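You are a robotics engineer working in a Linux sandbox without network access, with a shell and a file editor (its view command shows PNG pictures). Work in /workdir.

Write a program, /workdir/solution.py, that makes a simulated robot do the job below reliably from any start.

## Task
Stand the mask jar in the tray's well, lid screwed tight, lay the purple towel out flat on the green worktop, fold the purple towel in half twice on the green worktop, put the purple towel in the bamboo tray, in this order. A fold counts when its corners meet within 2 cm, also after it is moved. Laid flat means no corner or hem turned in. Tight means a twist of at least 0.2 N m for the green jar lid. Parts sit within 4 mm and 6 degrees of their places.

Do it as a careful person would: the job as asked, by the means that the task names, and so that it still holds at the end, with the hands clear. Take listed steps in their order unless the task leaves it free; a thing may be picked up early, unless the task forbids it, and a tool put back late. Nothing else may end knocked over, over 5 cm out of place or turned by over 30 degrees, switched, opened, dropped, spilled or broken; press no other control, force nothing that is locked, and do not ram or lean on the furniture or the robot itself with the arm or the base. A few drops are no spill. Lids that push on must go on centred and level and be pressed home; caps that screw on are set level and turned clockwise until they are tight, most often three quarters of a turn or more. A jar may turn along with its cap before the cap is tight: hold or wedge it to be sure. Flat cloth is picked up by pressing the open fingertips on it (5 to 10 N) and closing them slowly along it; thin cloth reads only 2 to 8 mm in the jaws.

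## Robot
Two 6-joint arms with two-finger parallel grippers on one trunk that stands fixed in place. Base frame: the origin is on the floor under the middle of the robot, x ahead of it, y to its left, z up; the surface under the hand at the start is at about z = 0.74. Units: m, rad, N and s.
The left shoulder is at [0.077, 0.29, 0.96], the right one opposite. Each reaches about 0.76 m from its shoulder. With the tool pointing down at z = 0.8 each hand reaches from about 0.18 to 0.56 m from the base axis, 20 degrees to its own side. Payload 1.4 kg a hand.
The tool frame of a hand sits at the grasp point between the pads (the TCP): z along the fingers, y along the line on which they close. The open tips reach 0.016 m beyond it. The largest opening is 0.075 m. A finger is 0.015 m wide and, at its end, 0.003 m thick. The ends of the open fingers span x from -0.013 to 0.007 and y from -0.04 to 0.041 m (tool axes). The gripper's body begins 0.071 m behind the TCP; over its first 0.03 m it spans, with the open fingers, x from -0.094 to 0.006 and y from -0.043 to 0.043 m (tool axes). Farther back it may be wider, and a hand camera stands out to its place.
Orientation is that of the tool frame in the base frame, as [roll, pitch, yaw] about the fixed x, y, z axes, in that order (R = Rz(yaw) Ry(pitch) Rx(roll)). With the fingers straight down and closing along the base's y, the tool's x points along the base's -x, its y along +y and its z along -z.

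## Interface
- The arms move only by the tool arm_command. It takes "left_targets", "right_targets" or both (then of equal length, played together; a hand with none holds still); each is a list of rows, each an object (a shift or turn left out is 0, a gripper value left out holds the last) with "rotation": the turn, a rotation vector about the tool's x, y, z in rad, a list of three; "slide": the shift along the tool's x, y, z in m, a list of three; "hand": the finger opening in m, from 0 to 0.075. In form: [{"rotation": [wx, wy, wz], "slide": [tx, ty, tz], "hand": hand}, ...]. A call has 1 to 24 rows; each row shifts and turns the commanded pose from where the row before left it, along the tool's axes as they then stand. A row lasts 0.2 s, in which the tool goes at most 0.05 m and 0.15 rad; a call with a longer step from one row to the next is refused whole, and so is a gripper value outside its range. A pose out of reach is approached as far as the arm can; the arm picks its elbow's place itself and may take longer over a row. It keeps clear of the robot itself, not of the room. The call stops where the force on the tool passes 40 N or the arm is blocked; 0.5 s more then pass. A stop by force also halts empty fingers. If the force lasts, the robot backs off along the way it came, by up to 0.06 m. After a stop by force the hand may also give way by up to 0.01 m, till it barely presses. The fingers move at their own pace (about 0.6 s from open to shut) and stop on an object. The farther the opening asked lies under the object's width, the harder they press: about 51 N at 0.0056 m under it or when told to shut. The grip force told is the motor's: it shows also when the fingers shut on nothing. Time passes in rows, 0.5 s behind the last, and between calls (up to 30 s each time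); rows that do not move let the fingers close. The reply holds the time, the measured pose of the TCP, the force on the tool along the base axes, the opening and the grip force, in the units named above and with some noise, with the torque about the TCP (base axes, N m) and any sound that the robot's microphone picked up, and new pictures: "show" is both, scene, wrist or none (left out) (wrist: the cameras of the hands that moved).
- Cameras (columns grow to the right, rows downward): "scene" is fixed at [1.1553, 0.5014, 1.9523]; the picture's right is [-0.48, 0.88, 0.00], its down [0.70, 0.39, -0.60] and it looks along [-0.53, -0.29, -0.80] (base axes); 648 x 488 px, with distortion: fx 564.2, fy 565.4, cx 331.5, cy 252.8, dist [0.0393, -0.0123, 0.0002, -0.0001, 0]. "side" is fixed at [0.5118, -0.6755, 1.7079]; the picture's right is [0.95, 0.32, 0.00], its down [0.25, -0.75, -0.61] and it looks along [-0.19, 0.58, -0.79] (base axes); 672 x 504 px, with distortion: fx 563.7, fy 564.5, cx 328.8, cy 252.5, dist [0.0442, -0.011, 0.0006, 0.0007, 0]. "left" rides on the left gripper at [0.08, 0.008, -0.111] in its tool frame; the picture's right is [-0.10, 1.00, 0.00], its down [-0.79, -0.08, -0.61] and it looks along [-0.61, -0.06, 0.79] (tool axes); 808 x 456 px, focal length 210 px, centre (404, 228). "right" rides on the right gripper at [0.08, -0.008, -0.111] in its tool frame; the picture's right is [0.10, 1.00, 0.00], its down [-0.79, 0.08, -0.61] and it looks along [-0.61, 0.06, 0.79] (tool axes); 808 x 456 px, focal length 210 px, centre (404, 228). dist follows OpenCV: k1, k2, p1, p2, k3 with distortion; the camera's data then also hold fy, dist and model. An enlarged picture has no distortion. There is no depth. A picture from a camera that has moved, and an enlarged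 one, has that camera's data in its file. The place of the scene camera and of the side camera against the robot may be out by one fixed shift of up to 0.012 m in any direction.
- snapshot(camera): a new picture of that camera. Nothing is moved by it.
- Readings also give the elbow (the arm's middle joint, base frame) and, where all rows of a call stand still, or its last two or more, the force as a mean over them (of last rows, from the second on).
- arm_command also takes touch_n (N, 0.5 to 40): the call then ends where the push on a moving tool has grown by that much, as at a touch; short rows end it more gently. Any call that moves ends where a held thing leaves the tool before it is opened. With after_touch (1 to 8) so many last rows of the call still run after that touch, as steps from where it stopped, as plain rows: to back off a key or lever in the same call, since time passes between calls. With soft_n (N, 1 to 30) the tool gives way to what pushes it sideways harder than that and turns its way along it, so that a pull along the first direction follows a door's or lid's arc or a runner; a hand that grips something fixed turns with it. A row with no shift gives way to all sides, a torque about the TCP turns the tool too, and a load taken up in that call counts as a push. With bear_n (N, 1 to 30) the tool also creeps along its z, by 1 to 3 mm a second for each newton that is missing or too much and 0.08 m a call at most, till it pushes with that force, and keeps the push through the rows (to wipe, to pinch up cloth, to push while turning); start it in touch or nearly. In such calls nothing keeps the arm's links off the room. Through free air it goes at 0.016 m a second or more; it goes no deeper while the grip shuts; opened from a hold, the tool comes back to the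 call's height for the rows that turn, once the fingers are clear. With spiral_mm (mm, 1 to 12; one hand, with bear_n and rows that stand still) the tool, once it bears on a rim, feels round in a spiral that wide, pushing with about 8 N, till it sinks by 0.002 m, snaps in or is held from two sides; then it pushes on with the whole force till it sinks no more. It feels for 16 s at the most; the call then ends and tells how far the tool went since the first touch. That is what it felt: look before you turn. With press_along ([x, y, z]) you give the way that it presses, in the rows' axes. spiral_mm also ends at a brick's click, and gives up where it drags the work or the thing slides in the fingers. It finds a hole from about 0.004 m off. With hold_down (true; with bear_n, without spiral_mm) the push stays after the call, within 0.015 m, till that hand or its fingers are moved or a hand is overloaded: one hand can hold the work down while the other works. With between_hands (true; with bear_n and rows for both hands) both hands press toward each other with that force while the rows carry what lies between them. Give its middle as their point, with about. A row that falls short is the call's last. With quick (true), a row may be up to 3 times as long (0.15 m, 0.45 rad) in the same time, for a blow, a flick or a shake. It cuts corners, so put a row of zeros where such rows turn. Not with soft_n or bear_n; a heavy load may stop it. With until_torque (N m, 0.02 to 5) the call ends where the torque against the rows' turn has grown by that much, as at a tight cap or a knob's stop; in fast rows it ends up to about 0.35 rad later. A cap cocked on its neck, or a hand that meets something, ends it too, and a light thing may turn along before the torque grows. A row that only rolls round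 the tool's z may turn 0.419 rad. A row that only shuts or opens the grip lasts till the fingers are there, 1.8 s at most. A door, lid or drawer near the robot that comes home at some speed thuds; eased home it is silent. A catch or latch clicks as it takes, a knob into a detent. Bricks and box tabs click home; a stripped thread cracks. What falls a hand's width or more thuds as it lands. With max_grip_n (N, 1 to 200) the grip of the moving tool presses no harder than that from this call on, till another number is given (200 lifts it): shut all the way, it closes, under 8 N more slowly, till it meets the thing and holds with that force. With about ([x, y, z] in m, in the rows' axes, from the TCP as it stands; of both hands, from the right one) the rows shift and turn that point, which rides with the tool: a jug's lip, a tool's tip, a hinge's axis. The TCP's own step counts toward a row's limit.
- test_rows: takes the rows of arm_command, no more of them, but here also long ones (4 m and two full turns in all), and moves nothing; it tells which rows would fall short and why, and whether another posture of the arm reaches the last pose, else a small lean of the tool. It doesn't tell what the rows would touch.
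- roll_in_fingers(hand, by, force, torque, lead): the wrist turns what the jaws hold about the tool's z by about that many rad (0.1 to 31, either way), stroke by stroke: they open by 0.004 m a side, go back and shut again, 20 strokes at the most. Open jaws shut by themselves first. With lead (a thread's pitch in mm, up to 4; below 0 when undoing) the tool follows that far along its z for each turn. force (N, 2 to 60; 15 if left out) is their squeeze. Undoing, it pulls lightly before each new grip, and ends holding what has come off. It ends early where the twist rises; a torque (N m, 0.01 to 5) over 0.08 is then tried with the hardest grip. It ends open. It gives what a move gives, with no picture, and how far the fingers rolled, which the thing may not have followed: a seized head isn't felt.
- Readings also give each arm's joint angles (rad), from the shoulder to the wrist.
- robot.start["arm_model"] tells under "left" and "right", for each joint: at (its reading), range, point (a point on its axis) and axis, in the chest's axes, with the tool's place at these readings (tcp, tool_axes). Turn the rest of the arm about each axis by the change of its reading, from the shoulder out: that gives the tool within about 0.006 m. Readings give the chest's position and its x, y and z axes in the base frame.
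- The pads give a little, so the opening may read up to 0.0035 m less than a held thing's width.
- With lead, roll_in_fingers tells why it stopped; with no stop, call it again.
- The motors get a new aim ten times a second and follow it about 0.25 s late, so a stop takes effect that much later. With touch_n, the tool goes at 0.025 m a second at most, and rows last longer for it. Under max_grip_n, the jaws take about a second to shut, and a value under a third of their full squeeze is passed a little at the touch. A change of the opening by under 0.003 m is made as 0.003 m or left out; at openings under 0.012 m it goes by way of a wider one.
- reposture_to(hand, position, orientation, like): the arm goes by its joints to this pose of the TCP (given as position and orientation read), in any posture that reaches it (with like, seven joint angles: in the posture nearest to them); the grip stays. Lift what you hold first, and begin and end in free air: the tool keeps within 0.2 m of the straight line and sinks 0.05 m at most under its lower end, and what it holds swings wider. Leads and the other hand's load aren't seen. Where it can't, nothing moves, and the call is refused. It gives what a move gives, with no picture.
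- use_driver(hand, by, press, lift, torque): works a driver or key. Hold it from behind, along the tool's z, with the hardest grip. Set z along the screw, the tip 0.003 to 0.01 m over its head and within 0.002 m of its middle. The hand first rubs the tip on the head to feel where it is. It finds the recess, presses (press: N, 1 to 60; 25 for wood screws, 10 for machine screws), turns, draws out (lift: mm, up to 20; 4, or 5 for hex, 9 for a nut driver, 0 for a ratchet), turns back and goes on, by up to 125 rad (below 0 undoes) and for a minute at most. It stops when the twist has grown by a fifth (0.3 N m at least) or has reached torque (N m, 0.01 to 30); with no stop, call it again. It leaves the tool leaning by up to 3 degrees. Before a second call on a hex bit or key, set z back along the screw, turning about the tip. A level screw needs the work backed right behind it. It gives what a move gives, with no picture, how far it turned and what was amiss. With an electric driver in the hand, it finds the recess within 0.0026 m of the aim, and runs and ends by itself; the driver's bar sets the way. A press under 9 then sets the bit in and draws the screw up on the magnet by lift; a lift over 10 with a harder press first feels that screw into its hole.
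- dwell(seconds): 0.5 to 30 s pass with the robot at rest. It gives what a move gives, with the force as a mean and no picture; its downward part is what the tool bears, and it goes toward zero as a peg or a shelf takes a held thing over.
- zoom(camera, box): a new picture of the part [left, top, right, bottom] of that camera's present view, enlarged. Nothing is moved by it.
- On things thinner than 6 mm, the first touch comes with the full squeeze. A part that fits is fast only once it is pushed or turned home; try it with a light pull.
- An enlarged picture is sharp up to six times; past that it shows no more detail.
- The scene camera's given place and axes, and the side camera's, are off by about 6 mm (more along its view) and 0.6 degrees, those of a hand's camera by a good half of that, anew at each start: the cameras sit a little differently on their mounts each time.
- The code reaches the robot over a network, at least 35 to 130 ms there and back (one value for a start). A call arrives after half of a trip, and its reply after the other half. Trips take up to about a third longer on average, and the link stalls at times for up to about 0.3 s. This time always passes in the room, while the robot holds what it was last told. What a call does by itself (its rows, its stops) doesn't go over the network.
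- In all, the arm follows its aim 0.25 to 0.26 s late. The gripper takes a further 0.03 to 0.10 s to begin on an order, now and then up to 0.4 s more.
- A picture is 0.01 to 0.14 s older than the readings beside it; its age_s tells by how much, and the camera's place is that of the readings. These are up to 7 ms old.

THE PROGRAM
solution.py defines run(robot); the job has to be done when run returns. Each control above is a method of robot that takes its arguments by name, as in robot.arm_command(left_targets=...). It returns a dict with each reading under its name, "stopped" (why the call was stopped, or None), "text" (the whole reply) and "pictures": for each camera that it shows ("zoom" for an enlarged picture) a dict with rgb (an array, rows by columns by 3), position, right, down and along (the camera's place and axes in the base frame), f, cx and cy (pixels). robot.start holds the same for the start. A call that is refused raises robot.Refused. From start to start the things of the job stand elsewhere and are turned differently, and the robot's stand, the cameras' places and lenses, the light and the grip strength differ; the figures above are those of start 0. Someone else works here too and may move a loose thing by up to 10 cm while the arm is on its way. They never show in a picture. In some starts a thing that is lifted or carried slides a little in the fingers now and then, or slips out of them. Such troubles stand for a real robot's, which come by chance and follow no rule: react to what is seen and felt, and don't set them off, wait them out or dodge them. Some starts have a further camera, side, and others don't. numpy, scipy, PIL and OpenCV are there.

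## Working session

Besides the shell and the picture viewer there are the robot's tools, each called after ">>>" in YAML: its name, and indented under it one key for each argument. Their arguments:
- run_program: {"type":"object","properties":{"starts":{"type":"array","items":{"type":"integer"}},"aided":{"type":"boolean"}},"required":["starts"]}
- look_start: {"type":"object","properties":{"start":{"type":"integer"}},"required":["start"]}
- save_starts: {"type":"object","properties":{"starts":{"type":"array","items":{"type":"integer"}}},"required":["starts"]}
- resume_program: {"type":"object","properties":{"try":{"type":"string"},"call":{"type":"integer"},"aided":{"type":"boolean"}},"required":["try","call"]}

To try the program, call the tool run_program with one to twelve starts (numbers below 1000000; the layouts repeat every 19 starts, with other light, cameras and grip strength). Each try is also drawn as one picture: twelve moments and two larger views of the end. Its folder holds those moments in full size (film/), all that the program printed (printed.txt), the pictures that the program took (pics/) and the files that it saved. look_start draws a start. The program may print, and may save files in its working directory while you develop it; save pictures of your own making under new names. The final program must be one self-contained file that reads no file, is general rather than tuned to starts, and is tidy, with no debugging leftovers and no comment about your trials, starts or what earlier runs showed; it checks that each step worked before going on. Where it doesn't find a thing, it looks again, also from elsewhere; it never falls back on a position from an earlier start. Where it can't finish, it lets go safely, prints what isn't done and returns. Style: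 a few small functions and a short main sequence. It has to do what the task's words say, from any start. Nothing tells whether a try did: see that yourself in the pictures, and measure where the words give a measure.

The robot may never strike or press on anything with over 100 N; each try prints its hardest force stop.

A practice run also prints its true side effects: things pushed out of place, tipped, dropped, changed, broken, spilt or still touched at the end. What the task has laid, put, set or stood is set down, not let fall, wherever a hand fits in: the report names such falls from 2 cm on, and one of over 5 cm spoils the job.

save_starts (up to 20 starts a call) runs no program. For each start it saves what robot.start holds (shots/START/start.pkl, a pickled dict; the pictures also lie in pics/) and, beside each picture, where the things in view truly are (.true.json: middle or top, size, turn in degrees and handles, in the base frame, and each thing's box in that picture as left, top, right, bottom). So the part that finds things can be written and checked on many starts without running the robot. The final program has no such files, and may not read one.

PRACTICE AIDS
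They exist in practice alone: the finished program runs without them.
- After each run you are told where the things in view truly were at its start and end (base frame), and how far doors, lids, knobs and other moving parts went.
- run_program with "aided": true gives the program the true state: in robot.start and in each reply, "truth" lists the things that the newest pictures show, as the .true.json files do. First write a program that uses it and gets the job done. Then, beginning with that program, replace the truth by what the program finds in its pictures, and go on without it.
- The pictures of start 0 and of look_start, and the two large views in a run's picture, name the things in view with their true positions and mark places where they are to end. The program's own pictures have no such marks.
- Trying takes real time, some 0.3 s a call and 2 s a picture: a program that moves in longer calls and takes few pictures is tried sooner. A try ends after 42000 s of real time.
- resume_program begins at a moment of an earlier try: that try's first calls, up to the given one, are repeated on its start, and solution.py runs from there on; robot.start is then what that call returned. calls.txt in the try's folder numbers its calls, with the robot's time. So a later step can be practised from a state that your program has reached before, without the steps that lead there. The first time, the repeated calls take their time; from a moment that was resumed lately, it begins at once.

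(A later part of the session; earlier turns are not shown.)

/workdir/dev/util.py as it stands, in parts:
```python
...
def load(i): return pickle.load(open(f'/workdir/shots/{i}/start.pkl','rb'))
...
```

```bash
cd /workdir/dev; sed -n 1,140p harness.py; cat ts.sh fs.sh js.sh mo.py mr.py; ls ../runs | tail -15
```

```text
import pickle, os, time
np.set_printoptions(suppress=True, precision=1, linewidth=200)
OUT = open('dev.txt', 'w')
def say(*a):
    print(*a, file=OUT, flush=True)
class Counting:
    def __init__(s, r): s.watch = 0; s.r = r; s.n = 0; s.truth = {}; s.note(r.start)
    def note(s, reply):
        for t in reply.get('truth') or []: s.truth[t['name']] = t
    def __getattr__(s, k):
        f = getattr(s.r, k)
        if k in ('start', 'Refused'): return f
        def g(**kw):
            if k=='arm_command' and 'show' not in kw and getattr(s,'watch',0): kw['show']='wrist'
            s.n += 1; reply = f(**kw); s.note(reply)
            odd = [l[:300] for l in reply['text'].split('\n') if not l.startswith(('left_', 'right_', 'chest', 't:', 'left joints allow', 'right joints allow', 'stops so far', 'picture'))]
            if odd and k not in ('snapshot', 'zoom', 'test_rows'): say('  !', s.n, k, odd)
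            return reply
        return g
def save_state(b, **extra):
    st = dict(arms=[{k: v for k, v in a.__dict__.items() if k not in('reply','load')} for a in b.arms], top=b.worktop.numbers, n=b.robot.n, truth=b.robot.truth,
              extra={**getattr(b, 'extra', {}), **extra}, model=b.start0)
    b.extra = st['extra']
    pickle.dump(st, open(f'state_{b.robot.n}.pkl', 'wb')); pass
def begin(robot, state=None):
    r = Counting(robot)
    if state is None:
        b = Body(r); b.start0 = {k: v for k, v in robot.start.items() if k != 'pictures'}; b.views = survey(b)
        keep_all('views',b.views)
        T = r.truth; c = T.get('green worktop', {}).get('top'); w = b.worktop
        b.extra = {}
        if c:
            mid = np.array([w.far - .305 - .003, (w.left + w.right) / 2 + .001]); b.extra['gauge'] = (np.array(c[:2]), mid, w.numbers[0])
        save_state(b); return b
    st = pickle.load(open(state, 'rb')); b = Body.__new__(Body); b.robot = r; r.n = st['n']; r.truth = {**st['truth'], **r.truth}
    b.left, b.right = b.arms = Arm.__new__(Arm), Arm.__new__(Arm)
    for a, d in zip(b.arms, st['arms']): a.__dict__.update(d)
    b.worktop = Worktop(st['top']); b.extra = st['extra']; b.start0 = st['model']; b.reply = robot.start
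    if 'left_position' in robot.start: b.take(robot.start)
    return b
def mine(b, p):
    c, mid, yaw = b.extra['gauge']; p = np.array(p, float); out = p.copy()
    out[..., :2] = (p[..., :2] - c + mid) @ turn([0, 0, yaw])[:2, :2].T; return out
def true_of(b, name, key='centre'): return mine(b, b.robot.truth[name][key])
def keep(name, v):
    d = dict(rgb=v.rgb, focal=v.focal, centre=v.centre, place=v.place, axes=v.axes, colour=v.arm.colour, arm=v.arm.side if v.arm else None)
    pickle.dump(d, open(name + '.view', 'wb'))
def tell(b, arm, tag=''):
    r = b.reply; s = arm.side
    say(b.robot.n, tag, 't', r['t'], 'p', (arm.pose[0] - TOP * UP) * 1e3, 'F', r.get(s + '_mean force', r[s + '_wrist_force']), 'Tq', r[s + '_wrist_torque'], 'gap', r[s + '_finger_gap'], r[s + '_grip_force'], 'miss', (arm.measured[0] - arm.aim[0]) * 1e3)
def box(c,r,h): return np.array([[c[0]+i*r,c[1]+j*r,TOP+k*h] for i in(-1,1) for j in(-1,1) for k in(0,1)])
def towel(b,tag=''):
    t=b.robot.truth['purple towel'];c=mine(b,t['own_corners'])
    say('   towel',tag,((c-TOP*UP)*1e3).round().astype(int).tolist(),'top',round(t['top_z']-TOP,3),'open',t['lies_open'],'sides',norm(c-np.roll(c,-1,0))*1e3,{k:v for k,v in t.items() if k not in('name','centre','corners','top_z','own_corners','lies_open','box')})
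    return c
def shot(b,name,cam='scene'):
    r=b.robot.snapshot(camera=cam);cv2.imwrite(name+'.png',r['pictures'][cam]['rgb'][...,::-1])
def pinch0(b,spots,opening=.04,depth=.004,rows=5):
    b.move({a:[(at(p,.06),F)] for a,(p,F) in spots.items()},hand=opening,rest=0)
    b.move({a:[(at(p,.03),F),(at(p,depth),F)] for a,(p,F) in spots.items()},rest=2,step=.015)
    for a in spots: tell(b,a,'pressed')
    b.send({a:[{'hand':h} for h in np.linspace(opening,0,rows+1)[1:].tolist()]+[{}] for a in spots},show='wrist')
    for a in spots: tell(b,a,'shut')
def depth(a,p,force): return force*norm(np.array(p[:2])-a.points[1][:2])**2/60
def pinch1(b,spots,opening=.05,force=8,layers=1,grip=30,above=.06):
    h=.018+.003*layers
    b.move({a:[(at(p,above),F)] for a,(p,F) in spots.items()},hand=opening,rest=0)
    b.move({a:[(at(p,h+.012),F),(at(p,h-depth(a,p,force)),F)] for a,(p,F) in spots.items()},rest=1,step=.015)
    for a in spots: tell(b,a,'pressed')
    b.send({a:[{'hand':0},{}] for a in spots},max_grip_n=grip)
    for a in spots: tell(b,a,'shut')
def fold1(b,c):
    L,R=b.arms;far={R:c[1,:2],L:c[2,:2]}
    P={a:far[a]+[-.033,-a.sign*.014] for a in b.arms}
    F=lambda a:facing(-a.sign*np.pi/2)
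    pinch1(b,{a:(P[a],F(a)) for a in b.arms},opening=.045)
    yc=(P[L][1]+P[R][1])/2
    def both(*path,**k): return b.move({a:[(at([x if x else P[a][0],yc+a.sign*.208 if x else P[a][1]],h),F(a)) for x,h in path] for a in b.arms},**k)
    both((0,.04),(.48,.2),(.52,.31),step=.03,rest=2)
    both((.44,.26),(.31,.13),step=.03,rest=1);shot(b,'f1a');c=towel(b)
    free={R:c[0,:2],L:c[3,:2]}
    def fin(*path,**k): return b.move({a:[(at(free[a]+[dx,-a.sign*.011],h),F(a)) for dx,h in path] for a in b.arms},**k)
    fin((-.11,.105),(-.065,.06),(-.048,.035),(-.048,.012),step=.02);shot(b,'f1b');towel(b);tell(b,L);tell(b,R)
    fin((-.014,.012),step=.006,hand=(.004,.07));tell(b,L);tell(b,R)
    fin((-.014,.06),(-.06,.16));shot(b,'f1c');return towel(b,'FOLD1')
def spread(c): return "spread %.0f"%(max(norm(c[i,:2]-c[j,:2]) for i in range(4) for j in range(i))*1e3)
def purple(v): return norm(v.tint-[-.54,-.78])<.35
def rect_of(b,views,h=.008):
    g=Grid();m=largest(g.share(views,lambda v:purple(v)&(v.beside_hand()>0),h)[0]>.3)
    r=cv2.minAreaRect((g.points[m]*1e3).astype(np.float32));p=cv2.boxPoints(r)/1e3
    say('rect',(p*1e3).round().tolist());return p
def scoop_pose(arm,point,way,tilt,h,opening=OPEN,flip=1):
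    F=facing(heading(way)-flip*np.pi/2,0,flip*tilt)
    low=-np.sign(F[2,1])
    return at(point,h)-F@[0,low*(opening/2+.003),TIP],F
def crease_pose(pin,way,gap,tilt,h,flip=1):
    F=facing(heading(way)-flip*np.pi/2,0,flip*tilt)
    return at(pin,h)-F@[0,flip*(gap/2+.0015),TIP],F
def crease_grip(b,arm,e,way,D=.05,t0=.15,t1=.15,force=7,flip=1,n=14):
    pin=e+D*way;h=.012-depth(arm,pin,force)
    b.go(arm,crease_pose(pin,way,OPEN,t0,.07,flip),hand=OPEN,rest=0)
    b.go(arm,crease_pose(pin,way,OPEN,t0,.035,flip),crease_pose(pin,way,OPEN,t0,h,flip),step=.012);tell(b,arm,'pressed')
    gaps=np.linspace(OPEN,.018,n+1)[1:]
    rows,arm.aim=arm.rows_to([crease_pose(pin,way,g,t,h,flip) for g,t in zip(gaps,np.linspace(t0,t1,n+1)[1:])])
    for r,g in zip(rows,gaps): r['hand']=float(g)
    b.send({arm:rows});tell(b,arm,'narrow')
    b.send({arm:[{'hand':0},{}]},max_grip_n=30);tell(b,arm,'shut')
def pattern(b,u,tag=''):
    t=b.robot.truth['purple towel'];c=mine(b,t['own_corners']);d=(c[:,:2]-c[:,:2].mean(0))*1e3;u=toward(u)
    say('   ',tag,'at',(c.mean(0)[:2]*1e3).round(),'along',(d@u).round(),'across',(d@[-u[1],u[0]]).round(),'z',((c[:,2]-TOP)*1e3).round(),spread(c),'top',round(t['top_z']-TOP,3))
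    return c
def stack(b,u,tag='',order=(1,0,3,2)):
    t=b.robot.truth['purple towel'];c=mine(b,t['own_corners'])[list(order)];d=(c[:,:2]-c[:,:2].mean(0))*1e3;u=toward(u);I=lambda a:np.round(a).astype(int).tolist()
    say(tag,'at',I(c.mean(0)[:2]*1e3),'along',I(d@u),'across',I(d@[-u[1],u[0]]),'z',I((c[:,2]-TOP)*1e3),spread(c))
    return c
def rpy(arm):
    F=arm.pose[1];z=F[:,2];return np.round([np.arcsin(z[0]),np.arcsin(z[1]),heading(-F[:,0])],2).tolist()
def flip2(b,D=.05,w=.03,s=.03,tilt=0.,pitch=.15,rim=-.253,pics=True):
    L,R=b.arms;c=towel(b)
    b.go(L,(at([.3,.33],.22),facing(0)))
    u=unit(c[2:,:2].mean(0)-c[:2,:2].mean(0));n=np.array([u[1],-u[0]]);A=heading(n)
    P=c[:2,:2].mean(0)-w*n+(D-.039)*u
    pinch1(b,{R:(P,facing(A,pitch,.1))},opening=.075,layers=2,force=11);towel(b)
    if pics: keep('p',look(b,R,box(R.pose[0],.05,.04)))
    def go(*path,**k): return b.go(R,*[(at(p,h),facing(A,pitch,r)) for p,h,r in path],**k)
    go((P,.04,.1),([P[0],rim+.0],.13,0),([P[0],rim-.05],.19,0),step=.025);c=towel(b)
    if pics: shot(b,'s2')
    E=c[2:,:2].mean(0);u=toward(np.pi/2);n=toward(0);A=0
    T=E-w*n
    go((T-.22*u,.17,0),(T-.15*u,.155,0),step=.025);c=towel(b);E=c[2:,:2].mean(0);T=E-w*n
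    if pics: shot(b,'s3');keep('q',look(b,R))
    go((T-.09*u,.11,-tilt/2),(T-s*u,.055,-tilt),step=.02);towel(b);tell(b,R);say(rpy(R))
    if pics: shot(b,'s4');keep('r',look(b,R,box(R.pose[0],.06,.04)))
    b.send({R:[{'hand':.075},{}]});shot(b,'s5');stack(b,np.pi/2,'open',(2,3,0,1))
    go((T+(.05-s)*u,.055,-tilt),step=.015)
    go((T+(.04-s)*u,.12,0),(T-.1*u-.03*n,.2,0));shot(b,'s6');return stack(b,np.pi/2,'FOLD2',(2,3,0,1))
def grab(b,arm,e,way,D=.055,tilt=.15,force=7):
    P=e+(D-.039)*way
# towel log of a run: sh ts.sh run start
sed -n '/JAR DONE/,$p' ../runs/$1_start$2/dev.txt | sed -E 's/ +/ /g; s/\[\[.*\]\] open/open/; s/\[[-0-9. ]*\] Fz/Fz/g; s/approached as far as the arm can//' | cut -c1-${3:-150}
# fold log: sh fs.sh folder
sed -E 's/ +/ /g; s/\[\[.*\]\] open/open/; s/\[[-0-9. ]*\] Fz/Fz/g; s/, / /g' ../runs/$1/dev.txt | grep -v -E ' [ap][0-9]+ |shape|far open|end open|^from' | cut -c1-150
for d in /workdir/runs/$1_start*; do echo "== ${d##*/}"; grep "FAILED\| seat \| step \| pick \|  !.*\(short\|force\|thud\|sound\|left the\)" $d/dev.txt | sed 's/the //g; s/  */ /g' | cut -c1-${2:-60} | tr '\n' '|'; echo; done
import sys
from util import *
run=sys.argv[1];cols=int(sys.argv[2]);w=int(sys.argv[3])
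import glob
def path(n):
    r,n=n.split('/') if '/' in n else (run,n)
    return glob.glob(f'/workdir/runs/{r}*/{n}.png')[0]
ims=[cv2.imread(path(n))[...,::-1] for n in sys.argv[4:]]
montage(ims,cols,'/workdir/pics/m.png',size=(w,w*ims[0].shape[0]//ims[0].shape[1]))
import sys,glob,re
from util import *
run=sys.argv[1];w=int(sys.argv[2]);n=int(sys.argv[3]);ims=[]
for s in sys.argv[4:]:
    s,_,k=s.partition(':');k=int(k or 0)
    fs=sorted(glob.glob(f'/workdir/runs/{run}_start{s}/o*.png'),key=lambda f:int(re.findall(r'o(\d+)',f)[-1]))[k:k+n];row=[]
    for f in fs:
        i=cv2.imread(f)[40:450,20:560,::-1];i=cv2.resize(i,(w,w*410//540),interpolation=cv2.INTER_AREA)
        cv2.putText(i,s+'/'+re.findall(r'o(\d+)',f)[-1],(2,12),0,.42,(255,255,255),1);row.append(i)
    ims+=row+[0*row[0]]*(n-len(row))
montage(ims,n,'/workdir/pics/m.png')
087_start57
088_start57
089_start57
090_start70
090_start71
090_start72
090_start73
090_start74
090_start75
090_start77
090_start78
090_start79
090_start80
090_start81
090_start82
```

```bash
cd /workdir/dev; grep -n "^def " harness.py | sed -n '22,80p' | cut -c1-110; sed -n '/^def tw/,$p' harness.py
```

```text
114:def stack(b,u,tag='',order=(1,0,3,2)):
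118:def rpy(arm):
120:def flip2(b,D=.05,w=.03,s=.03,tilt=0.,pitch=.15,rim=-.253,pics=True):
139:def grab(b,arm,e,way,D=.055,tilt=.15,force=7):
143:def flip1(b,D=.035,w=.022,s=.02,shear=.007,goal=.45,op=.055,pics=True,hold=False):
161:def into_tray(b,c,A,near,yc,D=.06,w=.035,pics=True):
176:def keep_all(name,views):
179:def mosaic(b,shape,views,name):
189:def tw(b):
193:def trace(tag,*a):
216:def find_state(robot):
226:def begin(*a):
232:def tr(b,tag):
237:def zshot(b,name,lo=(.15,-.25,0),hi=(.6,.3,.4),cam='scene'):
245:def trace(*a):
248:def fresh(b):
250:def pairs(b,tag):
256:def stack2(b,tag):
261:def trace(tag,*a):
275:def trace(tag,*a):
281:def trace(tag,*a):
def tw(b):
    if 'purple towel' not in b.robot.truth or 'gauge' not in b.extra: return ''
    t=b.robot.truth['purple towel'];c=mine(b,t['own_corners'])
    return f"{((c-TOP*UP)*1e3).round().astype(int).tolist()} open {t['lies_open']} top {round((t['top_z']-TOP)*1e3)}".replace(', ',' ')
def trace(tag,*a):
    b=TR['b'];out=[]
    if tag=='held' or b is None: return
    if tag=='shot': shot(b,f's{b.robot.n+1}');say(b.robot.n,'shot',tw(b));return
    if tag=='shape':
        mosaic(b,a[0],a[1],f'o{b.robot.n}');keep_all(f'views_{b.robot.n}',a[1]);save_state(b);say(b.robot.n,'shape %.3f'%a[0].share,tw(b),*a[2:]);return
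    if a and isinstance(a[0],View):
        v,th,pose=a[:3];I=v.rgb.copy()
        for p in v.pixels(pose[0]+th.points@pose[1].T): cv2.circle(I,(int(p[0]+.5),int(p[1]+.5)),1,(255,0,0),-1)
        TR['n']+=1;cv2.imwrite(f"m{TR['n']}.png",I[::-1,::-1,::-1]);keep(f"m{TR['n']}",v);out.append(f"[m{TR['n']}] {th.name}")
        a=((pose[0]-TOP*UP),)+a[3:]
    for x in a:
        if isinstance(x,Arm):
            r=b.reply;out.append(f"{x.side[0]} {np.round((x.pose[0]-TOP*UP)*1e3).astype(int).tolist()} {rpy(x)} Fz {r[x.side+'_wrist_force'][2]} gap {x.gap*1e3:.1f}".replace(', ',' '))
        elif isinstance(x,tuple): out.append(str(np.round((x[0]-TOP*UP)*1e3,1)))
        elif isinstance(x,np.ndarray): out.append(str(np.round(x*1e3,1)))
        elif isinstance(x,float): out.append(f'{x:.4g}' if abs(x)<.1 else f'{x:.2f}')
        else: out.append(str(x))
    say(b.robot.n,tag,*out)
    if tag=='step': save_state(b,tight=b.tight);keep_all(f'views_{b.robot.n}',b.views)
    T=b.robot.truth
    if getattr(b.robot,'watch',0) and tag in('turned','down','lid above seat','tight','seated','aligned') and 'mask jar' in T:
        say('      true',*[f"{n[-3:]} {np.round((true_of(b,n)-TOP*UP)*1e3).astype(int)} yaw {T[n]['yaw']} tilt {T[n]['tilt']}" for n in('green jar lid','mask jar')])
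def find_state(robot):
    import glob
    if robot.start['t']==0: return None
    j=np.r_[np.array(robot.start['left_joint angles'])[JOINTS],np.array(robot.start['right_joint angles'])[JOINTS]]
    for f in sorted(glob.glob('/workdir/runs/0[5-9]*/state_*.pkl')+glob.glob('/workdir/runs/[1-9]*/state_*.pkl')):
        try: st=pickle.load(open(f,'rb'))
        except Exception: continue
        if abs(np.r_[st['arms'][0]['joints'],st['arms'][1]['joints']]-j).max()<1e-6: say('from',f);return f
    raise RuntimeError('no state')
_begin=begin
def begin(*a):
    if len(a)==1: a=(a[0],find_state(a[0]))
    b=_begin(*a);TR['b']=b
    for arm in b.arms: arm.__dict__.setdefault('lost',False);arm.__dict__.setdefault('load',None)
    return b

def tr(b,tag):
    b.robot.snapshot(camera='left');T=b.robot.truth
    l,j=np.array(T['green jar lid']['centre']),np.array(T['mask jar']['centre'])
    say('   TRUE',tag,'lid-jar',(l-j)*1e3,'jar',j*1e3,'tilt',T['green jar lid']['tilt'],T['mask jar']['tilt'])

def zshot(b,name,lo=(.15,-.25,0),hi=(.6,.3,.4),cam='scene'):
    p=b.start0.get('cams',{}).get(cam) if 0 else None
    if 'cam' not in TR: TR['cam']=b.robot.snapshot(camera=cam)['pictures'][cam]
    p=TR['cam'];X=np.array([[x,y,TOP+z] for x in(lo[0],hi[0]) for y in(lo[1],hi[1]) for z in(lo[2],hi[2])])-p['position']
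    u=np.c_[p['cx']+p['f']*(X@p['right'])/(X@p['along']),p['cy']+p['f']*(X@p['down'])/(X@p['along'])]
    H,W=p['rgb'].shape[:2];m=(u.min(0)+u.max(0))/2;h=min(1,max(np.ptp(u,axis=0)/[W,H]))*np.array([W,H])/2;m=np.clip(m,h,[W,H]-h)
    r=b.robot.zoom(camera=cam,box=[int(v) for v in(*(m-h),*(m+h))]);cv2.imwrite(name+'.png',r['pictures']['zoom']['rgb'][...,::-1]);say(b.robot.n,name,tw(b),'gaps %.1f %.1f'%(b.left.gap*1e3,b.right.gap*1e3))
_trace=trace
def trace(*a):
    try: _trace(*a)
    except Exception as e: say('TRACE ERROR',a[0],repr(e))
def fresh(b):
    b.robot.snapshot(camera='scene');return mine(b,b.robot.truth['purple towel']['own_corners'])
def pairs(b,tag):
    c=fresh(b);o=np.argsort(c[:,1]);I=lambda a:np.round(a*1e3).astype(int).tolist();out=[]
    top=TR.get('top',[0,3])
    for p in (o[:2],o[2:]):
        p=sorted(p,key=lambda k:k in top);out+=[I(c[p[1],:2]-c[p[0],:2]),'z',I(c[p,2]-TOP)]
    say(b.robot.n,tag,'top-bottom R/L',*out,'at',I(c[o[0],:2]),I(c[o[3],:2]))
def stack2(b,tag):
    c=fresh(b);t=b.robot.truth['purple towel'];u=heading(c[:,:2].mean(0)-mine(b,t['centre'])[:2])-.57
    u=np.round(u/(np.pi/2)+(.0))*np.pi/2 if abs(wrap(4*u))<1.2 else u
    stack(b,heading(c[:,:2].mean(0)-mine(b,t['centre'])[:2])+.57 if TR.get('free') else np.round((heading(c[:,:2].mean(0)-mine(b,t['centre'])[:2])+.57)/(np.pi/2))*np.pi/2,f'{b.robot.n} {tag}',(2,3,0,1))
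_trace2=trace
def trace(tag,*a):
    b=TR['b']
    try:
        if tag=='corner':
            v,tip,h=a;I=v.rgb.copy();p=v.pixels(at(tip,h));cv2.circle(I,(int(p[0]+.5),int(p[1]+.5)),3,(255,255,0),-1);cv2.imwrite(f'c{b.robot.n}.png',I[::-1,::-1,::-1]);keep(f'c{b.robot.n}',v);pickle.dump((tip,mine(b,b.robot.truth['purple towel']['own_corners']) if b.robot.truth else None),open(f'c{b.robot.n}.true','wb'))
            if 'purple towel' in b.robot.truth:
                c=mine(b,b.robot.truth['purple towel']['own_corners'])[:,:2];d=(tip-c)*1e3
                say(b.robot.n,'corner',v.arm.side[0],np.round(tip*1e3),'seen-true',[(k,*np.round(d[k],1).tolist()) for k in range(4) if norm(d[k])<45])
        elif tag=='look': v=look(b,a[0],[at(a[1]+.06*c,.01) for c in CORNERS]);keep(f'l{b.robot.n}',v);cv2.imwrite(f'l{b.robot.n}.png',v.rgb[::-1,::-1,::-1])
        elif tag=='pairs': pairs(b,a[0])
        elif tag=='stack': stack2(b,a[0])
        else: _trace2(tag,*a)
    except Exception as e: say('TRACE ERROR',tag,repr(e))
_trace3=trace
def trace(tag,*a):
    b=TR['b']
    if tag=='pic':
        p=a[0].pose[0];zshot(b,f'p{b.robot.n}',(p[0]-.08,p[1]-.07,0),(p[0]+.08,p[1]+.12,.08))
    else: _trace3(tag,*a)
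_trace4=trace
def trace(tag,*a):
    b=TR['b']
    if tag=='beyond':
        v=a[1];cv2.imwrite(f'l{b.robot.n}.png',v.rgb[::-1,::-1,::-1]);keep(f'l{b.robot.n}',v);out=''
        if 'purple towel' in b.robot.truth: c=mine(b,b.robot.truth['purple towel']['own_corners']);out='true %.1f'%((c[:2,0].max()-c[2:,0].max())*1e3)
        say(b.robot.n,'beyond %.1f'%(a[0]*1e3),out)
    else: _trace4(tag,*a)
```

```bash
cd /workdir/dev; sed -E 's/ +/ /g' ../runs/090_start77/dev.txt | cut -c1-140 | head -60; python3 mo.py 090_start77 4 330 m4 m5 m6 m9
```

```text
12 step [425. 346.]
12 pick the jar 0.48 0.13
15 measure [m1] the jar [613.8 366. 0. ] 0.16 0.78
18 at l [608 365 31] [0.48 0.06 0.13] Fz 0.4 gap 74.9 [607.4 365.2 29.9]
23 hold [m2] the jar [446.5 260. 19.5] 0.06363 0.49 [ 9.5 0. 29.9]
25 down -0.0004974
31 step [422. 346.]
31 pick the lid 0 0.13
34 measure [m3] the lid [424.8 345.5 0. ] 0.31 0.96
37 at l [425 346 20] [0.0 0.0 0.13] Fz -0.4 gap 74.9 [422.8 345.2 19. ]
42 hold [m4] the lid [459. 316.6 61.8] 0.33 0.004739 [ 0.5 -0. 20.2]
42 measure [m5] the jar [454.5 260.5 0. ] 0.30 0.84
47 seat the jar 0.01147 [ 0.5 -2.6]
51 seat the jar -0.001885 [ 1.6 -6.1]
53 turned 0.84 l [455 254 62] [-0.31 -0.3 0.75] Fz 13.7 gap 54.6
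59 measure [m6] the closed jar [457.5 254.7 0. ] -0.11 0.73
59 FAILED the closed jar isn't where it was seen
65 step [374. 214.]
65 pick the lid 0 -0.27
68 measure [m7] the lid [374.8 213.7 0. ] 0.37 0.94
71 at l [375 214 20] [0.01 -0.0 -0.27] Fz -0.6 gap 74.5 [372.8 214.3 19. ]
76 hold [m8] the lid [462.6 313.9 64.9] 0.38 0.01174 [ 0.5 -0. 20.1]
76 measure [m9] the jar [458. 257. 0.] 0.32 0.83
81 seat the jar 0.0108 [ 0.8 -0.8]
85 seat the jar 0.007144 [ 2.4 -4.6]
89 seat the jar 0.006872 [3.7 3.4]
93 seat the jar 0.006781 [ 1.6 -2.9]
97 seat the jar 0.006611 [ 2. -0.6]
101 seat the jar 0.005711 [ 1.2 -0.5]
105 seat the jar 0.005386 [1.7 0.3]
105 FAILED the lid did not go home
120 step [374. 208.]
120 pick the lid 0 -0.29
123 measure [m10] the lid [355.8 226.2 0. ] -0.18 0.03585
123 FAILED the lid isn't where it was seen
129 step [335. 274.]
129 pick the lid 0 -0.0943
132 measure [m11] the lid [335.5 274.2 0. ] 0.36 0.94
135 at l [333 275 18] [-0.0 0.0 -0.1] Fz 1.5 gap 74.9 [333.5 274.4 19. ]
140 hold [m12] the lid [462.2 322.1 61.9] 0.42 -0.004225 [-2.7 -0. 18.1]
140 measure [m13] the jar [459. 265.8 0. ] 0.32 0.82
145 seat the jar 0.01087 [ 0.9 -2.1]
149 seat the jar 0.009623 [ 1.4 -2.9]
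153 seat the jar 0.006244 [ 3.6 -0.5]
157 seat the jar 0.005433 [ 2.3 -1. ]
161 seat the jar 0.00585 [2.3 0.1]
165 seat the jar 0.005789 [0.7 0.5]
169 seat the jar 0.005118 [ 1. -2.1]
169 FAILED the lid did not go home
186 step [335. 277.]
186 pick the lid 0 -0.08347
189 measure [m14] the lid [333.2 277.2 0. ] 0.36 0.94
192 at l [333 278 20] [0.0 -0.0 -0.08] Fz 0.7 gap 74.5 [331.3 277.4 19. ]
197 hold [m15] the lid [456.9 334.5 64.8] 0.43 0.0008782 [-0.5 -0. 19.7]
197 measure [m16] the jar [455. 278. 0.] 0.29 0.82
202 seat the jar 0.01179 [ 1.7 -1.8]
206 seat the jar 0.01009 [ 3.1 -2.8]
210 seat the jar 0.003182 [2.8 4.3]
214 seat the jar 0.003119 [0.9 3.1]
218 seat the jar 0.003762 [0.5 3. ]
```

View /workdir/pics/m.png

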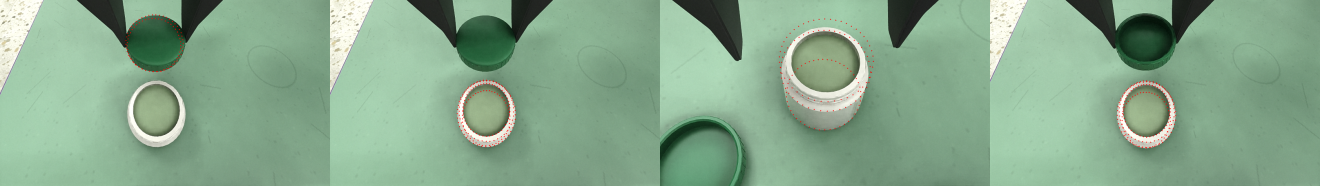

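```bash
cd /workdir/dev; python3 -c "
import cv2,numpy as np
a=cv2.imread('../runs/090_start77/m4.png')[0:230,280:540];b=cv2.imread('../runs/090_start70/m2.png')[0:230,280:540]
cv2.imwrite('../pics/m.png',cv2.resize(np.hstack([a,b]),None,fx=2,fy=2))"; grep " hold " ../runs/090_start70/dev.txt | head -2; grep -h -i "side effect\|slid\|slip" ../runs/090_start77/*.txt | cut -c1-300 | head; ls ../runs/090_start77 | grep -v "^m[0-9]\|state\|views"
```

```text
26 hold [m2] the lid [302.6 424.1  69.2] 0.24 0.004781 [-1.2 -0.  18.1]
65 hold [m6] the closed jar [349.  243.4 166.3] 0.20 4.542e-05 [-0.1  0.  52.5]
calls.txt
dev.txt
film
film.png
pics
printed.txt
solution.py
```

View /workdir/pics/m.png

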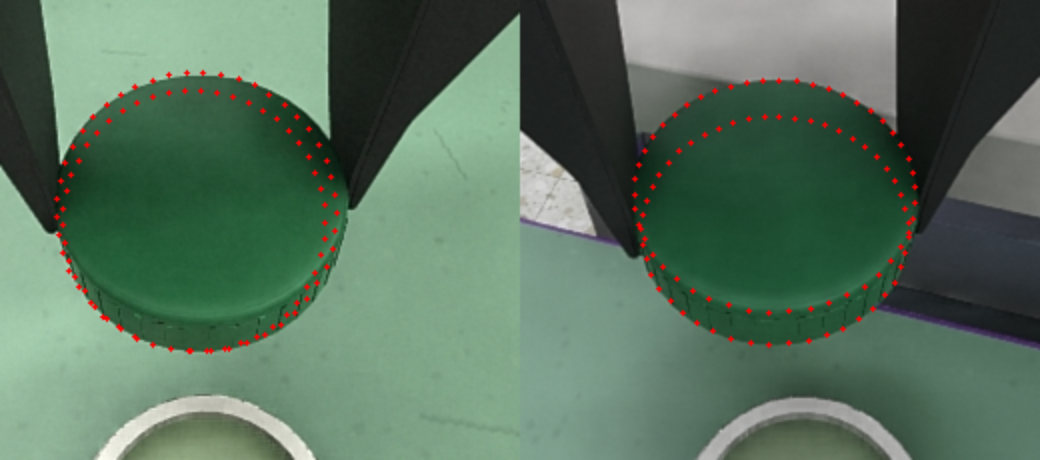

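```bash
cd /workdir/dev; for s in 70 71 81 72 75 73; do echo "== $s"; sed -n '/FLAT/,$p' ../runs/090_start$s/dev.txt | grep -E "FLAT|inset|pinch|FOLD|TURNED|END|beyond|FAILED" | sed -E 's/ +/ /g; s/\[[-0-9. ]*\] \[[-0-9. ]*\] Fz//g; s/, / /g' | cut -c1-130; done
```

```text
== 70
FLAT 182
189 inset [ 6. -22.8] [ 6.8 22.2]
190 pinch l  4.4 gap 4.3 r  4.2 gap 4.6
205 FOLD1 top-bottom R/L [11 7] z [3 9] [2 8] z [3 15] at [469 -196] [475 244]
213 inset [-54. 2.8]
214 pinch r  10.3 gap 13.7
223 beyond 15.0 true 12.9
231 FOLD2 at [478 18] along [-2 4 7 -8] across [-1 -4 -4 9] z [3 9 16 26] spread 20
240 TURNED at [206 -43] along [-2 3 7 -7] across [-1 -4 -4 10] z [3 9 16 26] spread 20
246 pinch r  7.8 gap 13.3
250 END at [190 -296] along [-2 3 8 -8] across [-7 2 2 2] z [8 15 21 29] spread 16
FAILED the tray was not found
== 71
FLAT 213
220 inset [ 6.1 -21.3] [ 1.7 18.2]
221 pinch l  2.6 gap 4.4 r  2.8 gap 3.7
236 FOLD1 top-bottom R/L [16 6] z [3 13] [2 9] z [3 15] at [465 -185] [487 255]
244 inset [-58.4 -0.2]
245 pinch r  7.4 gap 6.5
254 beyond 10.2 true 5.8
262 FOLD2 at [470 14] along [-2 6 5 -8] across [5 1 -10 3] z [3 9 13 28] spread 18
271 TURNED at [310 -48] along [-2 6 4 -7] across [4 1 -10 4] z [3 9 13 28] spread 18
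277 pinch r  9.0 gap 13.3
281 END at [312 -295] along [-5 4 7 -6] across [0 2 -5 4] z [8 14 19 30] spread 17
FAILED the tray was not found
== 81
FLAT 188
195 inset [ 7. -21.7] [ 6.5 21.9]
196 pinch l  4.6 gap 4.5 r  3.3 gap 4.3
211 FOLD1 top-bottom R/L [11 11] z [3 9] [0 6] z [3 15] at [467 -187] [478 255]
219 inset [-55.6 4.9]
220 pinch r  8.2 gap 6.2
229 beyond 14.9 true 13.0
237 FOLD2 at [472 21] along [-4 2 6 -5] across [-1 -3 -1 6] z [3 9 18 29] spread 14
246 TURNED at [220 -42] along [-5 2 6 -4] across [-1 -4 -2 7] z [3 9 18 29] spread 14
252 pinch r  5.9 gap 14.7
256 END at [208 -297] along [-6 2 8 -5] across [-3 1 0 1] z [8 14 22 30] spread 14
FAILED the tray was not found
== 72
FLAT 340
347 inset [ 8.2 -21.6] [ 6.1 18. ]
348 pinch l  2.7 gap 4.3 r  3.8 gap 4.3
363 FOLD1 top-bottom R/L [-11 -4] z [25 3] [5 -9] z [13 3] at [461 -132] [472 305]
371 inset [-56.3 -3.8]
372 pinch r  9.7 gap 7.7
381 beyond -8.4 true -18.1
389 FOLD2 at [476 50] along [1 -5 -5 10] across [-5 -8 13 0] z [6 3 33 11] spread 21
398 TURNED at [298 -2] along [-1 -7 -1 9] across [-4 -8 13 -1] z [6 3 30 11] spread 22
404 pinch r  7.5 gap 12.0
408 END at [283 -255] along [1 -7 -2 9] across [2 -14 10 2] z [13 8 27 17] spread 25
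FAILED the tray was not found
== 75
FLAT 237
244 inset [ 8. -24.7] [ 2. 25.]
245 pinch l  3.4 gap 3.6 r  6.0 gap 2.7
260 FOLD1 top-bottom R/L [-2 12] z [3 10] [-11 4] z [3 16] at [485 -145] [478 293]
268 inset [-56.4 5.3]
269 pinch r  9.2 gap 6.7
278 beyond -7.5 true -13.9
286 FOLD2 at [489 74] along [-2 2 3 -4] across [-5 4 3 -1] z [3 11 17 23] spread 10
295 TURNED at [212 9] along [-2 2 3 -3] across [-6 3 3 -1] z [3 11 17 23] spread 11
301 pinch r  9.7 gap 11.5
305 END at [209 -234] along [5 3 4 -12] across [-15 9 9 -2] z [10 15 21 28] spread 24
FAILED the tray was not found
== 73
FLAT 169
176 inset [ 8.1 -21.3] [ 3.3 23.3]
177 pinch l  2.5 gap 4.3 r  5.0 gap 4.3
192 FOLD1 top-bottom R/L [12 9] z [3 8] [1 5] z [3 14] at [458 -114] [470 324]
200 inset [-54.7 7.8]
201 pinch r  7.7 gap 13.0
210 beyond 19.5 true 17.1
FAILED no smooth path was found
```

```bash
cd /workdir/dev; for s in 74 80; do echo == $s; sh ts.sh 090 $s 100 | grep -v " pinch \| grip " | tr '\n' '|'; echo; done; python3 mr.py 090 215 6 74 74:6 80 80:6
```

```text
== 74
JAR DONE 163|166 shape 0.246 open 0.26 top 72|169 slid [413. 113.5] [-62.7 -27.1] l [365 85 24] Fz 4.3 gap 49.9|172 shape 0.343 open 0.35 top 57|179 shape 0.548 open 0.54 top 52|190 stretch 0.37 0.02013 0.0049 0.0041|197 shape 0.531 open 0.53 top 36|209 stretch 0.38 0.01911 0.0049 0.0122|216 shape 0.565 open 0.56 top 35|229 stretch 0.39 0.02802 0.0046 0.0046|236 shape 0.584 open 0.58 top 31|248 stretch 0.38 0.01879 0.0046 0.0035|255 shape 0.558 open 0.56 top 34|268 stretch 0.41 0.02718 0.0046 0.0049|275 shape 0.577 open 0.57 top 36|278 FAILED the fingers missed the towel| ! 279 arm_command ["left hand out of reach, : row 1 (row 1: the arm can't take that pose from this |288 shape 0.563 open 0.55 top 40|302 stretch 0.40 0.0273 0.0043 0.0043|309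 shape 0.584 open 0.57 top 30|321 stretch 0.38 0.01977 0.0046 0.0052|328 shape 0.541 open 0.52 top 36|340 stretch 0.36 0.01982 0.0046 0.0043|347 shape 0.531 open 0.53 top 26|359 stretch 0.38 0.02138 0.0046 0.0055|366 shape 0.479 open 0.47 top 47|378 stretch 0.36 0.02763 0.0072 0.0067|FAILED it did not work in all tries|wall 1714.2318332195282 740.1|
== 80
JAR DONE 154|157 shape 0.268 open 0.28 top 66|160 slid [537.5 56.5] [-136.3 -20.1] l [421 31 24] Fz 4.0 gap 49.9|163 shape 0.427 open 0.43 top 52|166 slid [425. 19.] [-62.1 -4.1] l [383 11 23] Fz 5.8 gap 49.9|169 shape 0.433 open 0.43 top 52|176 shape 0.345 open 0.48 top 48|185 stretch 0.29 0.01901 0.0039 0.0027|192 shape 0.511 open 0.51 top 44|214 shape 0.486 open 0.46 top 29|231 shape 0.493 open 0.48 top 29|248 shape 0.523 open 0.51 top 33|266 shape 0.617 open 0.6 top 27|266 survey -0.42 [ 26.9 8.5 144.9 30. ]|272 swept [ 423.5 -125. ] [533.3 52.7] [708.3 169.8] l [699 162 19] Fz 2.9 gap 39.8|276 shape 0.636 open 0.61 top 28|276 survey -0.45 [ 10.4 16.9 131.2 30. ]|278 FAILED no way was found to stroke the towel|284 shape 0.636 open 0.62 top 28|284 survey -0.31 [ 39.1 9.1 30. 123.7]|287 slid [482. 23.5] [-72.4 -5. ] l [433 11 22] Fz 6.3 gap 49.5|290 shape 0.633 open 0.62 top 29|290 survey -0.17 [ 39.2 4.5 30. 178.2]|296 swept [ 501.5 -152. ] [459.5 38.5] [365.6 267.7] l [364 267 16] Fz -1.2 gap 39.8|300 shape 0.613 open 0.6 top 27|300 survey -0.45 [ 27.9 30. 107.6 55.6]|307 shape 0.485 open 0.55 top 42|FAILED it did not work in all tries|wall 1256.3284604549408 617.7|
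```

View /workdir/pics/m.png

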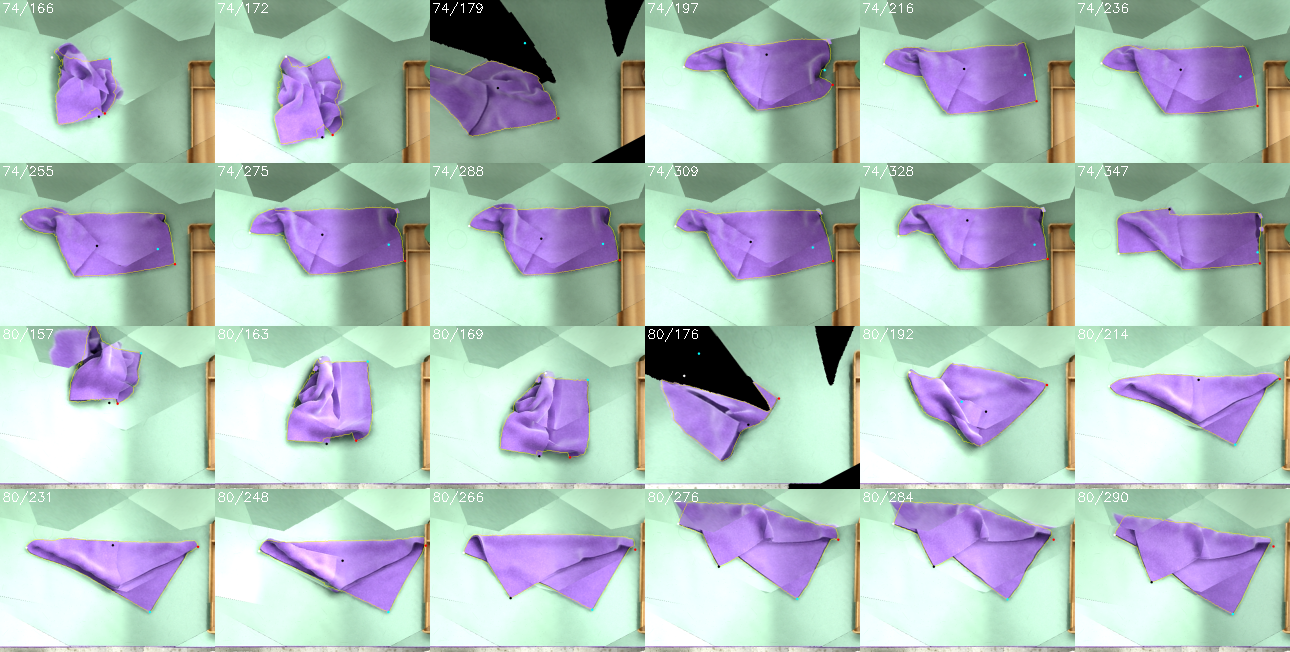

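```bash
cd /workdir/dev; sh ts.sh 090 78 170 | head -50; python3 mr.py 090 260 5 78; sed -n 176,188p harness.py; cat util.py | head -40
```

```text
JAR DONE 152
155 shape 0.255 open 0.27 top 70
155 grip [447.5 148.3] -0.29
158 pinch l [451 147 21] Fz 8.4 gap 12.9
162 shape 0.475 open 0.42 top 71
162 grip [427.4 41.7] -0.05504
165 pinch r [434 47 20] Fz 9.1 gap 4.2
172 stretch 0.37 0.02434 0.0072 0.0042
179 shape 0.803 open 0.79 top 33
179 survey -0.17 [ 3.4 7. 30. 115.7]
 ! 185 arm_command ['stopped in row 5 (right hand): the force on the tool passed its limit at 72 N (the readings are from after the stop); the commanded pose is now the m
185 swept [ 483.5 -188. ] [444.5 4. ] [351.3 233.4] l [437 30 23] Fz 0.6 gap 39.9
191 shape 0.809 open 0.79 top 24
191 survey -0.06981 [ 4.6 11.8 10. 115.1]
191 grip [570.1 174.1] -0.06554
194 pinch l [584 171 19] Fz 10.2 gap 4.2
194 grip [ 551.6 -156.8] -0.17
197 pinch r [563 -160 23] Fz -0.4 gap 0.0
197 FAILED the fingers missed the towel
203 shape 0.844 open 0.83 top 25
203 survey -0.14 [ 5.3 7.2 30. 118.9]
209 swept [ 491. -167.] [446. 25.] [343.8 249.7] l [348 248 20] Fz 1.5 gap 39.9
213 shape 0.725 open 0.71 top 51
213 survey -0.17 [ 6.5 12.9 104.9 111.6]
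213 grip [539. 271.8] -0.13
216 pinch l [542 276 19] Fz 7.4 gap 4.2
220 shape 0.779 open 0.73 top 41
220 grip [457.9 46.9] -0.11
223 pinch r [472 49 23] Fz 1.1 gap 3.4
230 stretch 0.37 0.01979 0.0046 0.0034
237 shape 0.876 open 0.86 top 25
237 survey -0.03491 [18.7 4.6 0.4 21.3]
243 swept [ 414.5 -156.5] [358.3 30.7] [233.7 243.1] l [235 243 21] Fz -1.1 gap 40.3
247 shape 0.698 open 0.69 top 37
247 survey -0.03491 [ 4.3 18.5 114.5 98.2]
247 grip [182.4 259.1] 0.08864
 ! 255 arm_command ["left hand out of reach, : row 10 (row 10: the arm would meet the robot's body; short by 0.012 m and 0.0 rad)"]
255 FAILED a hand was stopped on its way
262 shape 0.699 open 0.69 top 37
262 survey 0 [ 3.3 22.9 115. 106.5]
269 swept [239. 58.] [296.7 246.3] [424.2 447.4] l [424 447 21] Fz 2.0 gap 39.9
273 FAILED the towel was not found
279 FAILED the towel was not found
285 FAILED the towel was not found
291 FAILED the towel was not found
FAILED it did not work in all tries
wall 914.5216631889343 519.5
def keep_all(name,views):
    pickle.dump([dict(rgb=v.rgb, focal=v.focal, centre=v.centre, place=v.place, axes=v.axes, colour=v.arm.colour, arm=v.arm.side) for v in views],open(name+'.pkl','wb'))
TR={'n':0,'b':None}
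def mosaic(b,shape,views,name):
    g=Grid((.17,-.33),(.75,.4),.0012);acc=np.zeros(g.shape+(3,));W=np.zeros(g.shape)
    for v in views:
        w=g.warp(v,v.clear&(v.beside_hand()>0),.004)**4/(1e-3+(norm(g.points-v.place[:2])/(v.place[2]-TOP))**2+.1)**6+1e-12*g.warp(v,v.clear,.004)
        acc+=w[...,None]*g.warp(v,v.rgb,.004);W+=w
    I=np.clip(acc/np.maximum(W,1e-20)[...,None]*1.2,0,255).astype(np.uint8)
    cs,_=cv2.findContours((shape.grid.read(shape.mask,g.points)>.5).astype(np.uint8),cv2.RETR_EXTERNAL,cv2.CHAIN_APPROX_NONE);cv2.drawContours(I,cs,-1,(255,255,0),1)
    if 'purple towel' in b.robot.truth and 'gauge' in b.extra:
        for k,p in enumerate(g.index(mine(b,b.robot.truth['purple towel']['own_corners']))): cv2.circle(I,(int(p[1]),int(p[0])),3,[(255,0,0),(0,255,255),(255,255,255),(0,0,0)][k],-1)
    cv2.imwrite(name+'.png',I[::-1,::-1,::-1])
import json,pickle,numpy as np,cv2
def load(i): return pickle.load(open(f'/workdir/shots/{i}/start.pkl','rb'))
def truth(i):
    d={}
    for c in ['scene','side','left','right']:
        try: t=json.load(open(f'/workdir/shots/{i}/pics/000_{c}.true.json'))
        except FileNotFoundError: continue
        for k in t['things']: d.setdefault(k['name'],k)
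    return d
def proj(p,X):
    X=np.atleast_2d(np.asarray(X,float))-np.asarray(p['position'])
    x=X@np.asarray(p['right']);y=X@np.asarray(p['down']);z=X@np.asarray(p['along'])
    x=x/z;y=y/z
    if 'dist' in p:
        k1,k2,p1,p2,k3=p['dist'];r=x*x+y*y;s=1+k1*r+k2*r*r+k3*r**3
        x,y=x*s+2*p1*x*y+p2*(r+2*x*x),y*s+p1*(r+2*y*y)+2*p2*x*y
    u=np.c_[p['cx']+p['f']*x,p['cy']+p.get('fy',p['f'])*y]
    u[z<0.01]=np.nan
    return u
def montage(ims,cols,path,size=None):
    if size: ims=[cv2.resize(i,size,interpolation=cv2.INTER_AREA) for i in ims]
    H=max(i.shape[0] for i in ims);W=max(i.shape[1] for i in ims)
    rows=(len(ims)+cols-1)//cols
    m=np.zeros((H*rows,W*cols,3),np.uint8)
    for j,i in enumerate(ims):
        if i.ndim==2: i=np.dstack([i]*3)
        m[(j//cols)*H:(j//cols)*H+i.shape[0],(j%cols)*W:(j%cols)*W+i.shape[1]]=i
    cv2.imwrite(path,m[:,:,::-1])
def lview(path):
    import lib
    d=pickle.load(open(path,'rb'));v=lib.View.__new__(lib.View);v.__dict__.update(d);return v

def lviews(path):
    import lib
    out=[]
    for d in pickle.load(open(path,'rb')):
        v=lib.View.__new__(lib.View);v.__dict__.update(d);out.append(v)
    return out
def lstate(run,n=8):
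    import lib
```

View /workdir/pics/m.png

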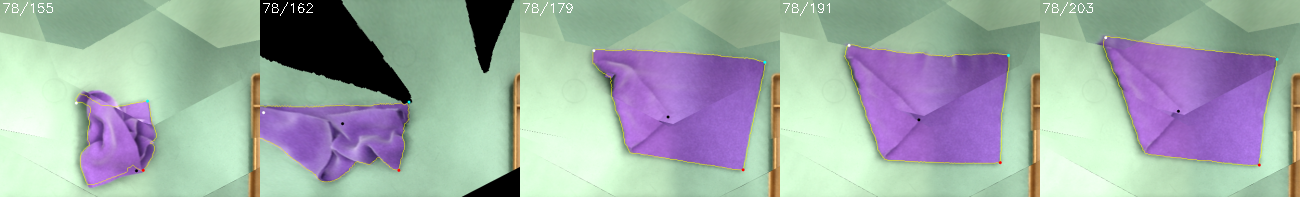

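```bash
cd /workdir/runs; grep " ! 185" 090_start78/dev.txt; sed -n '180,187p' 090_start78/calls.txt | cut -c1-260; grep -h " ! " 0[6-9]*/dev.txt | grep -i "force on" | cut -c1-130 | head -20; grep -c " swept " 0[6-9]*/dev.txt | awk -F: '{s+=$2} END {print s}'; sed -n 40,60p ../dev/util.py
```

```text
  ! 185 arm_command ['stopped in row 5 (right hand): the force on the tool passed its limit at 72 N (the readings are from after the stop); the commanded pose is now the measured one']
180 291.8 s arm_command
181 293.4 s arm_command
182 293.5 s test_rows
183 297.6 s arm_command
184 299.0 s arm_command
185 300.4 s arm_command
186 301.8 s arm_command
187 303.2 s arm_command
  ! 59 arm_command ['stopped in row 2 (left hand): the force on the tool passed its limit at 48 N (the readings are from after the
  ! 344 arm_command ['stopped in row 1 (right hand): the force on the tool passed its limit at 78 N (the readings are from after t
  ! 185 arm_command ['stopped in row 5 (right hand): the force on the tool passed its limit at 72 N (the readings are from after t
31
    import lib
    st=pickle.load(open(f'/workdir/runs/{run}/state_{n}.pkl','rb'));b=lib.Body.__new__(lib.Body)
    b.left,b.right=b.arms=lib.Arm.__new__(lib.Arm),lib.Arm.__new__(lib.Arm)
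    for a,d in zip(b.arms,st['arms']): a.__dict__.update(d)
    b.worktop=lib.Worktop(st['top']);b.truth=st['truth'];c,mid,yaw=st['extra']['gauge']
    def mine(p):
        p=np.array(p,float);o=p.copy();o[...,:2]=(p[...,:2]-c+mid)@lib.turn([0,0,yaw])[:2,:2].T;return o
    b.mine=mine;return b

import types
def fix(v):
    v.arm=types.SimpleNamespace(side=v.arm,colour=v.colour);v.focal=float(np.ravel(v.focal)[0]);return v
_lv,_lvs=lview,lviews
lview=lambda p:fix(_lv(p))
def lviews(p):
    import lib
    vs=[fix(v) for v in _lvs(p)]
    if p.endswith('/views.pkl'):
      for s in('left','right'):
        c=lib.worktop_colour([v for v in vs if v.arm.side==s])
        for v in vs:
```

```bash
cd /workdir/runs; grep -l "344 arm_command ..stopped" 0[6-9]*/dev.txt; f=$(grep -l "344 arm_command ..stopped" 0[6-9]*/dev.txt); grep -B3 -A2 "344 arm_command" $f | sed -E 's/ +/ /g' | cut -c1-170; grep -h " swept " 0[6-9]*/dev.txt | sed -E 's/ +/ /g; s/\.[0-9]+ / /g' | cut -c1-100 | python3 -c "
import sys,re,numpy as np
for l in sys.stdin:
    n=[float(x) for x in re.findall(r'-?\d+\.?\d*',l)]
    print(int(n[0]),round(np.hypot(n[1]-n[3],n[2]-n[4])),end='; ')
"; python3 -c "
import pickle
st=pickle.load(open('090_start78/state_179.pkl','rb'));print({k:v.get('centre',v.get('top')) for k,v in st['truth'].items() if k in('mask jar','bamboo tray','green worktop')})"; ls 090_start78/film
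```

```text
072_start64/dev.txt
332 pinch r [410 -188 24] [0.01 -0.19 -0.0] Fz 6.7 gap 8.3
337 open roll 0 h 0.05 low 0.025 toward hand [14, 22, 23] x [0, 7, 4] | now y [257, 287, 297] x [-59, -41, -17] z [8, 3, 8, 6] gap 8.3
340 shape 0.386 [[318 -23 8] [342 -13 6] [359 -310 8] [300 -53 3]] open 0.38 top 48
 ! 344 arm_command ['stopped in row 1 (right hand): the force on the tool passed its limit at 78 N (the readings are from after the stop); the commanded pose is now the m
344 pinch r [402 -229 28] [0.0 0.09 -0.02] Fz 2.1 gap 53.6
349 closed roll -0.7 h 0.06 low 0.04 toward hand [110, 116, 118] x [-13, -13, -5] | now y [147, 171, 179] x [-71, -54, -22] z [8, 29, 44, 42] gap 53.6
164 196; 191 197; 200 198; 217 199; 226 199; 173 197; 182 197; 191 202; 208 196; 217 198; 226 192; 154 199; 228 197; 165 197; 160 199; 169 199; 182 196; 210 198; 238 196; 190 195; 263 207; 317 208; 204 197; 214 203; 185 196; 209 197; 243 195; 269 197; 272 209; 296 195; 165 196; {'mask jar': [0.469, -0.348, 0.769], 'green worktop': [0.435, -0.012, 0.74], 'bamboo tray': [0.336, -0.348, 0.753]}
00_0s.png
01_28s.png
02_57s.png
03_82s.png
04_114s.png
05_149s.png
06_181s.png
07_226s.png
08_283s.png
09_354s.png
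10_441s.png
11_520s.png
```

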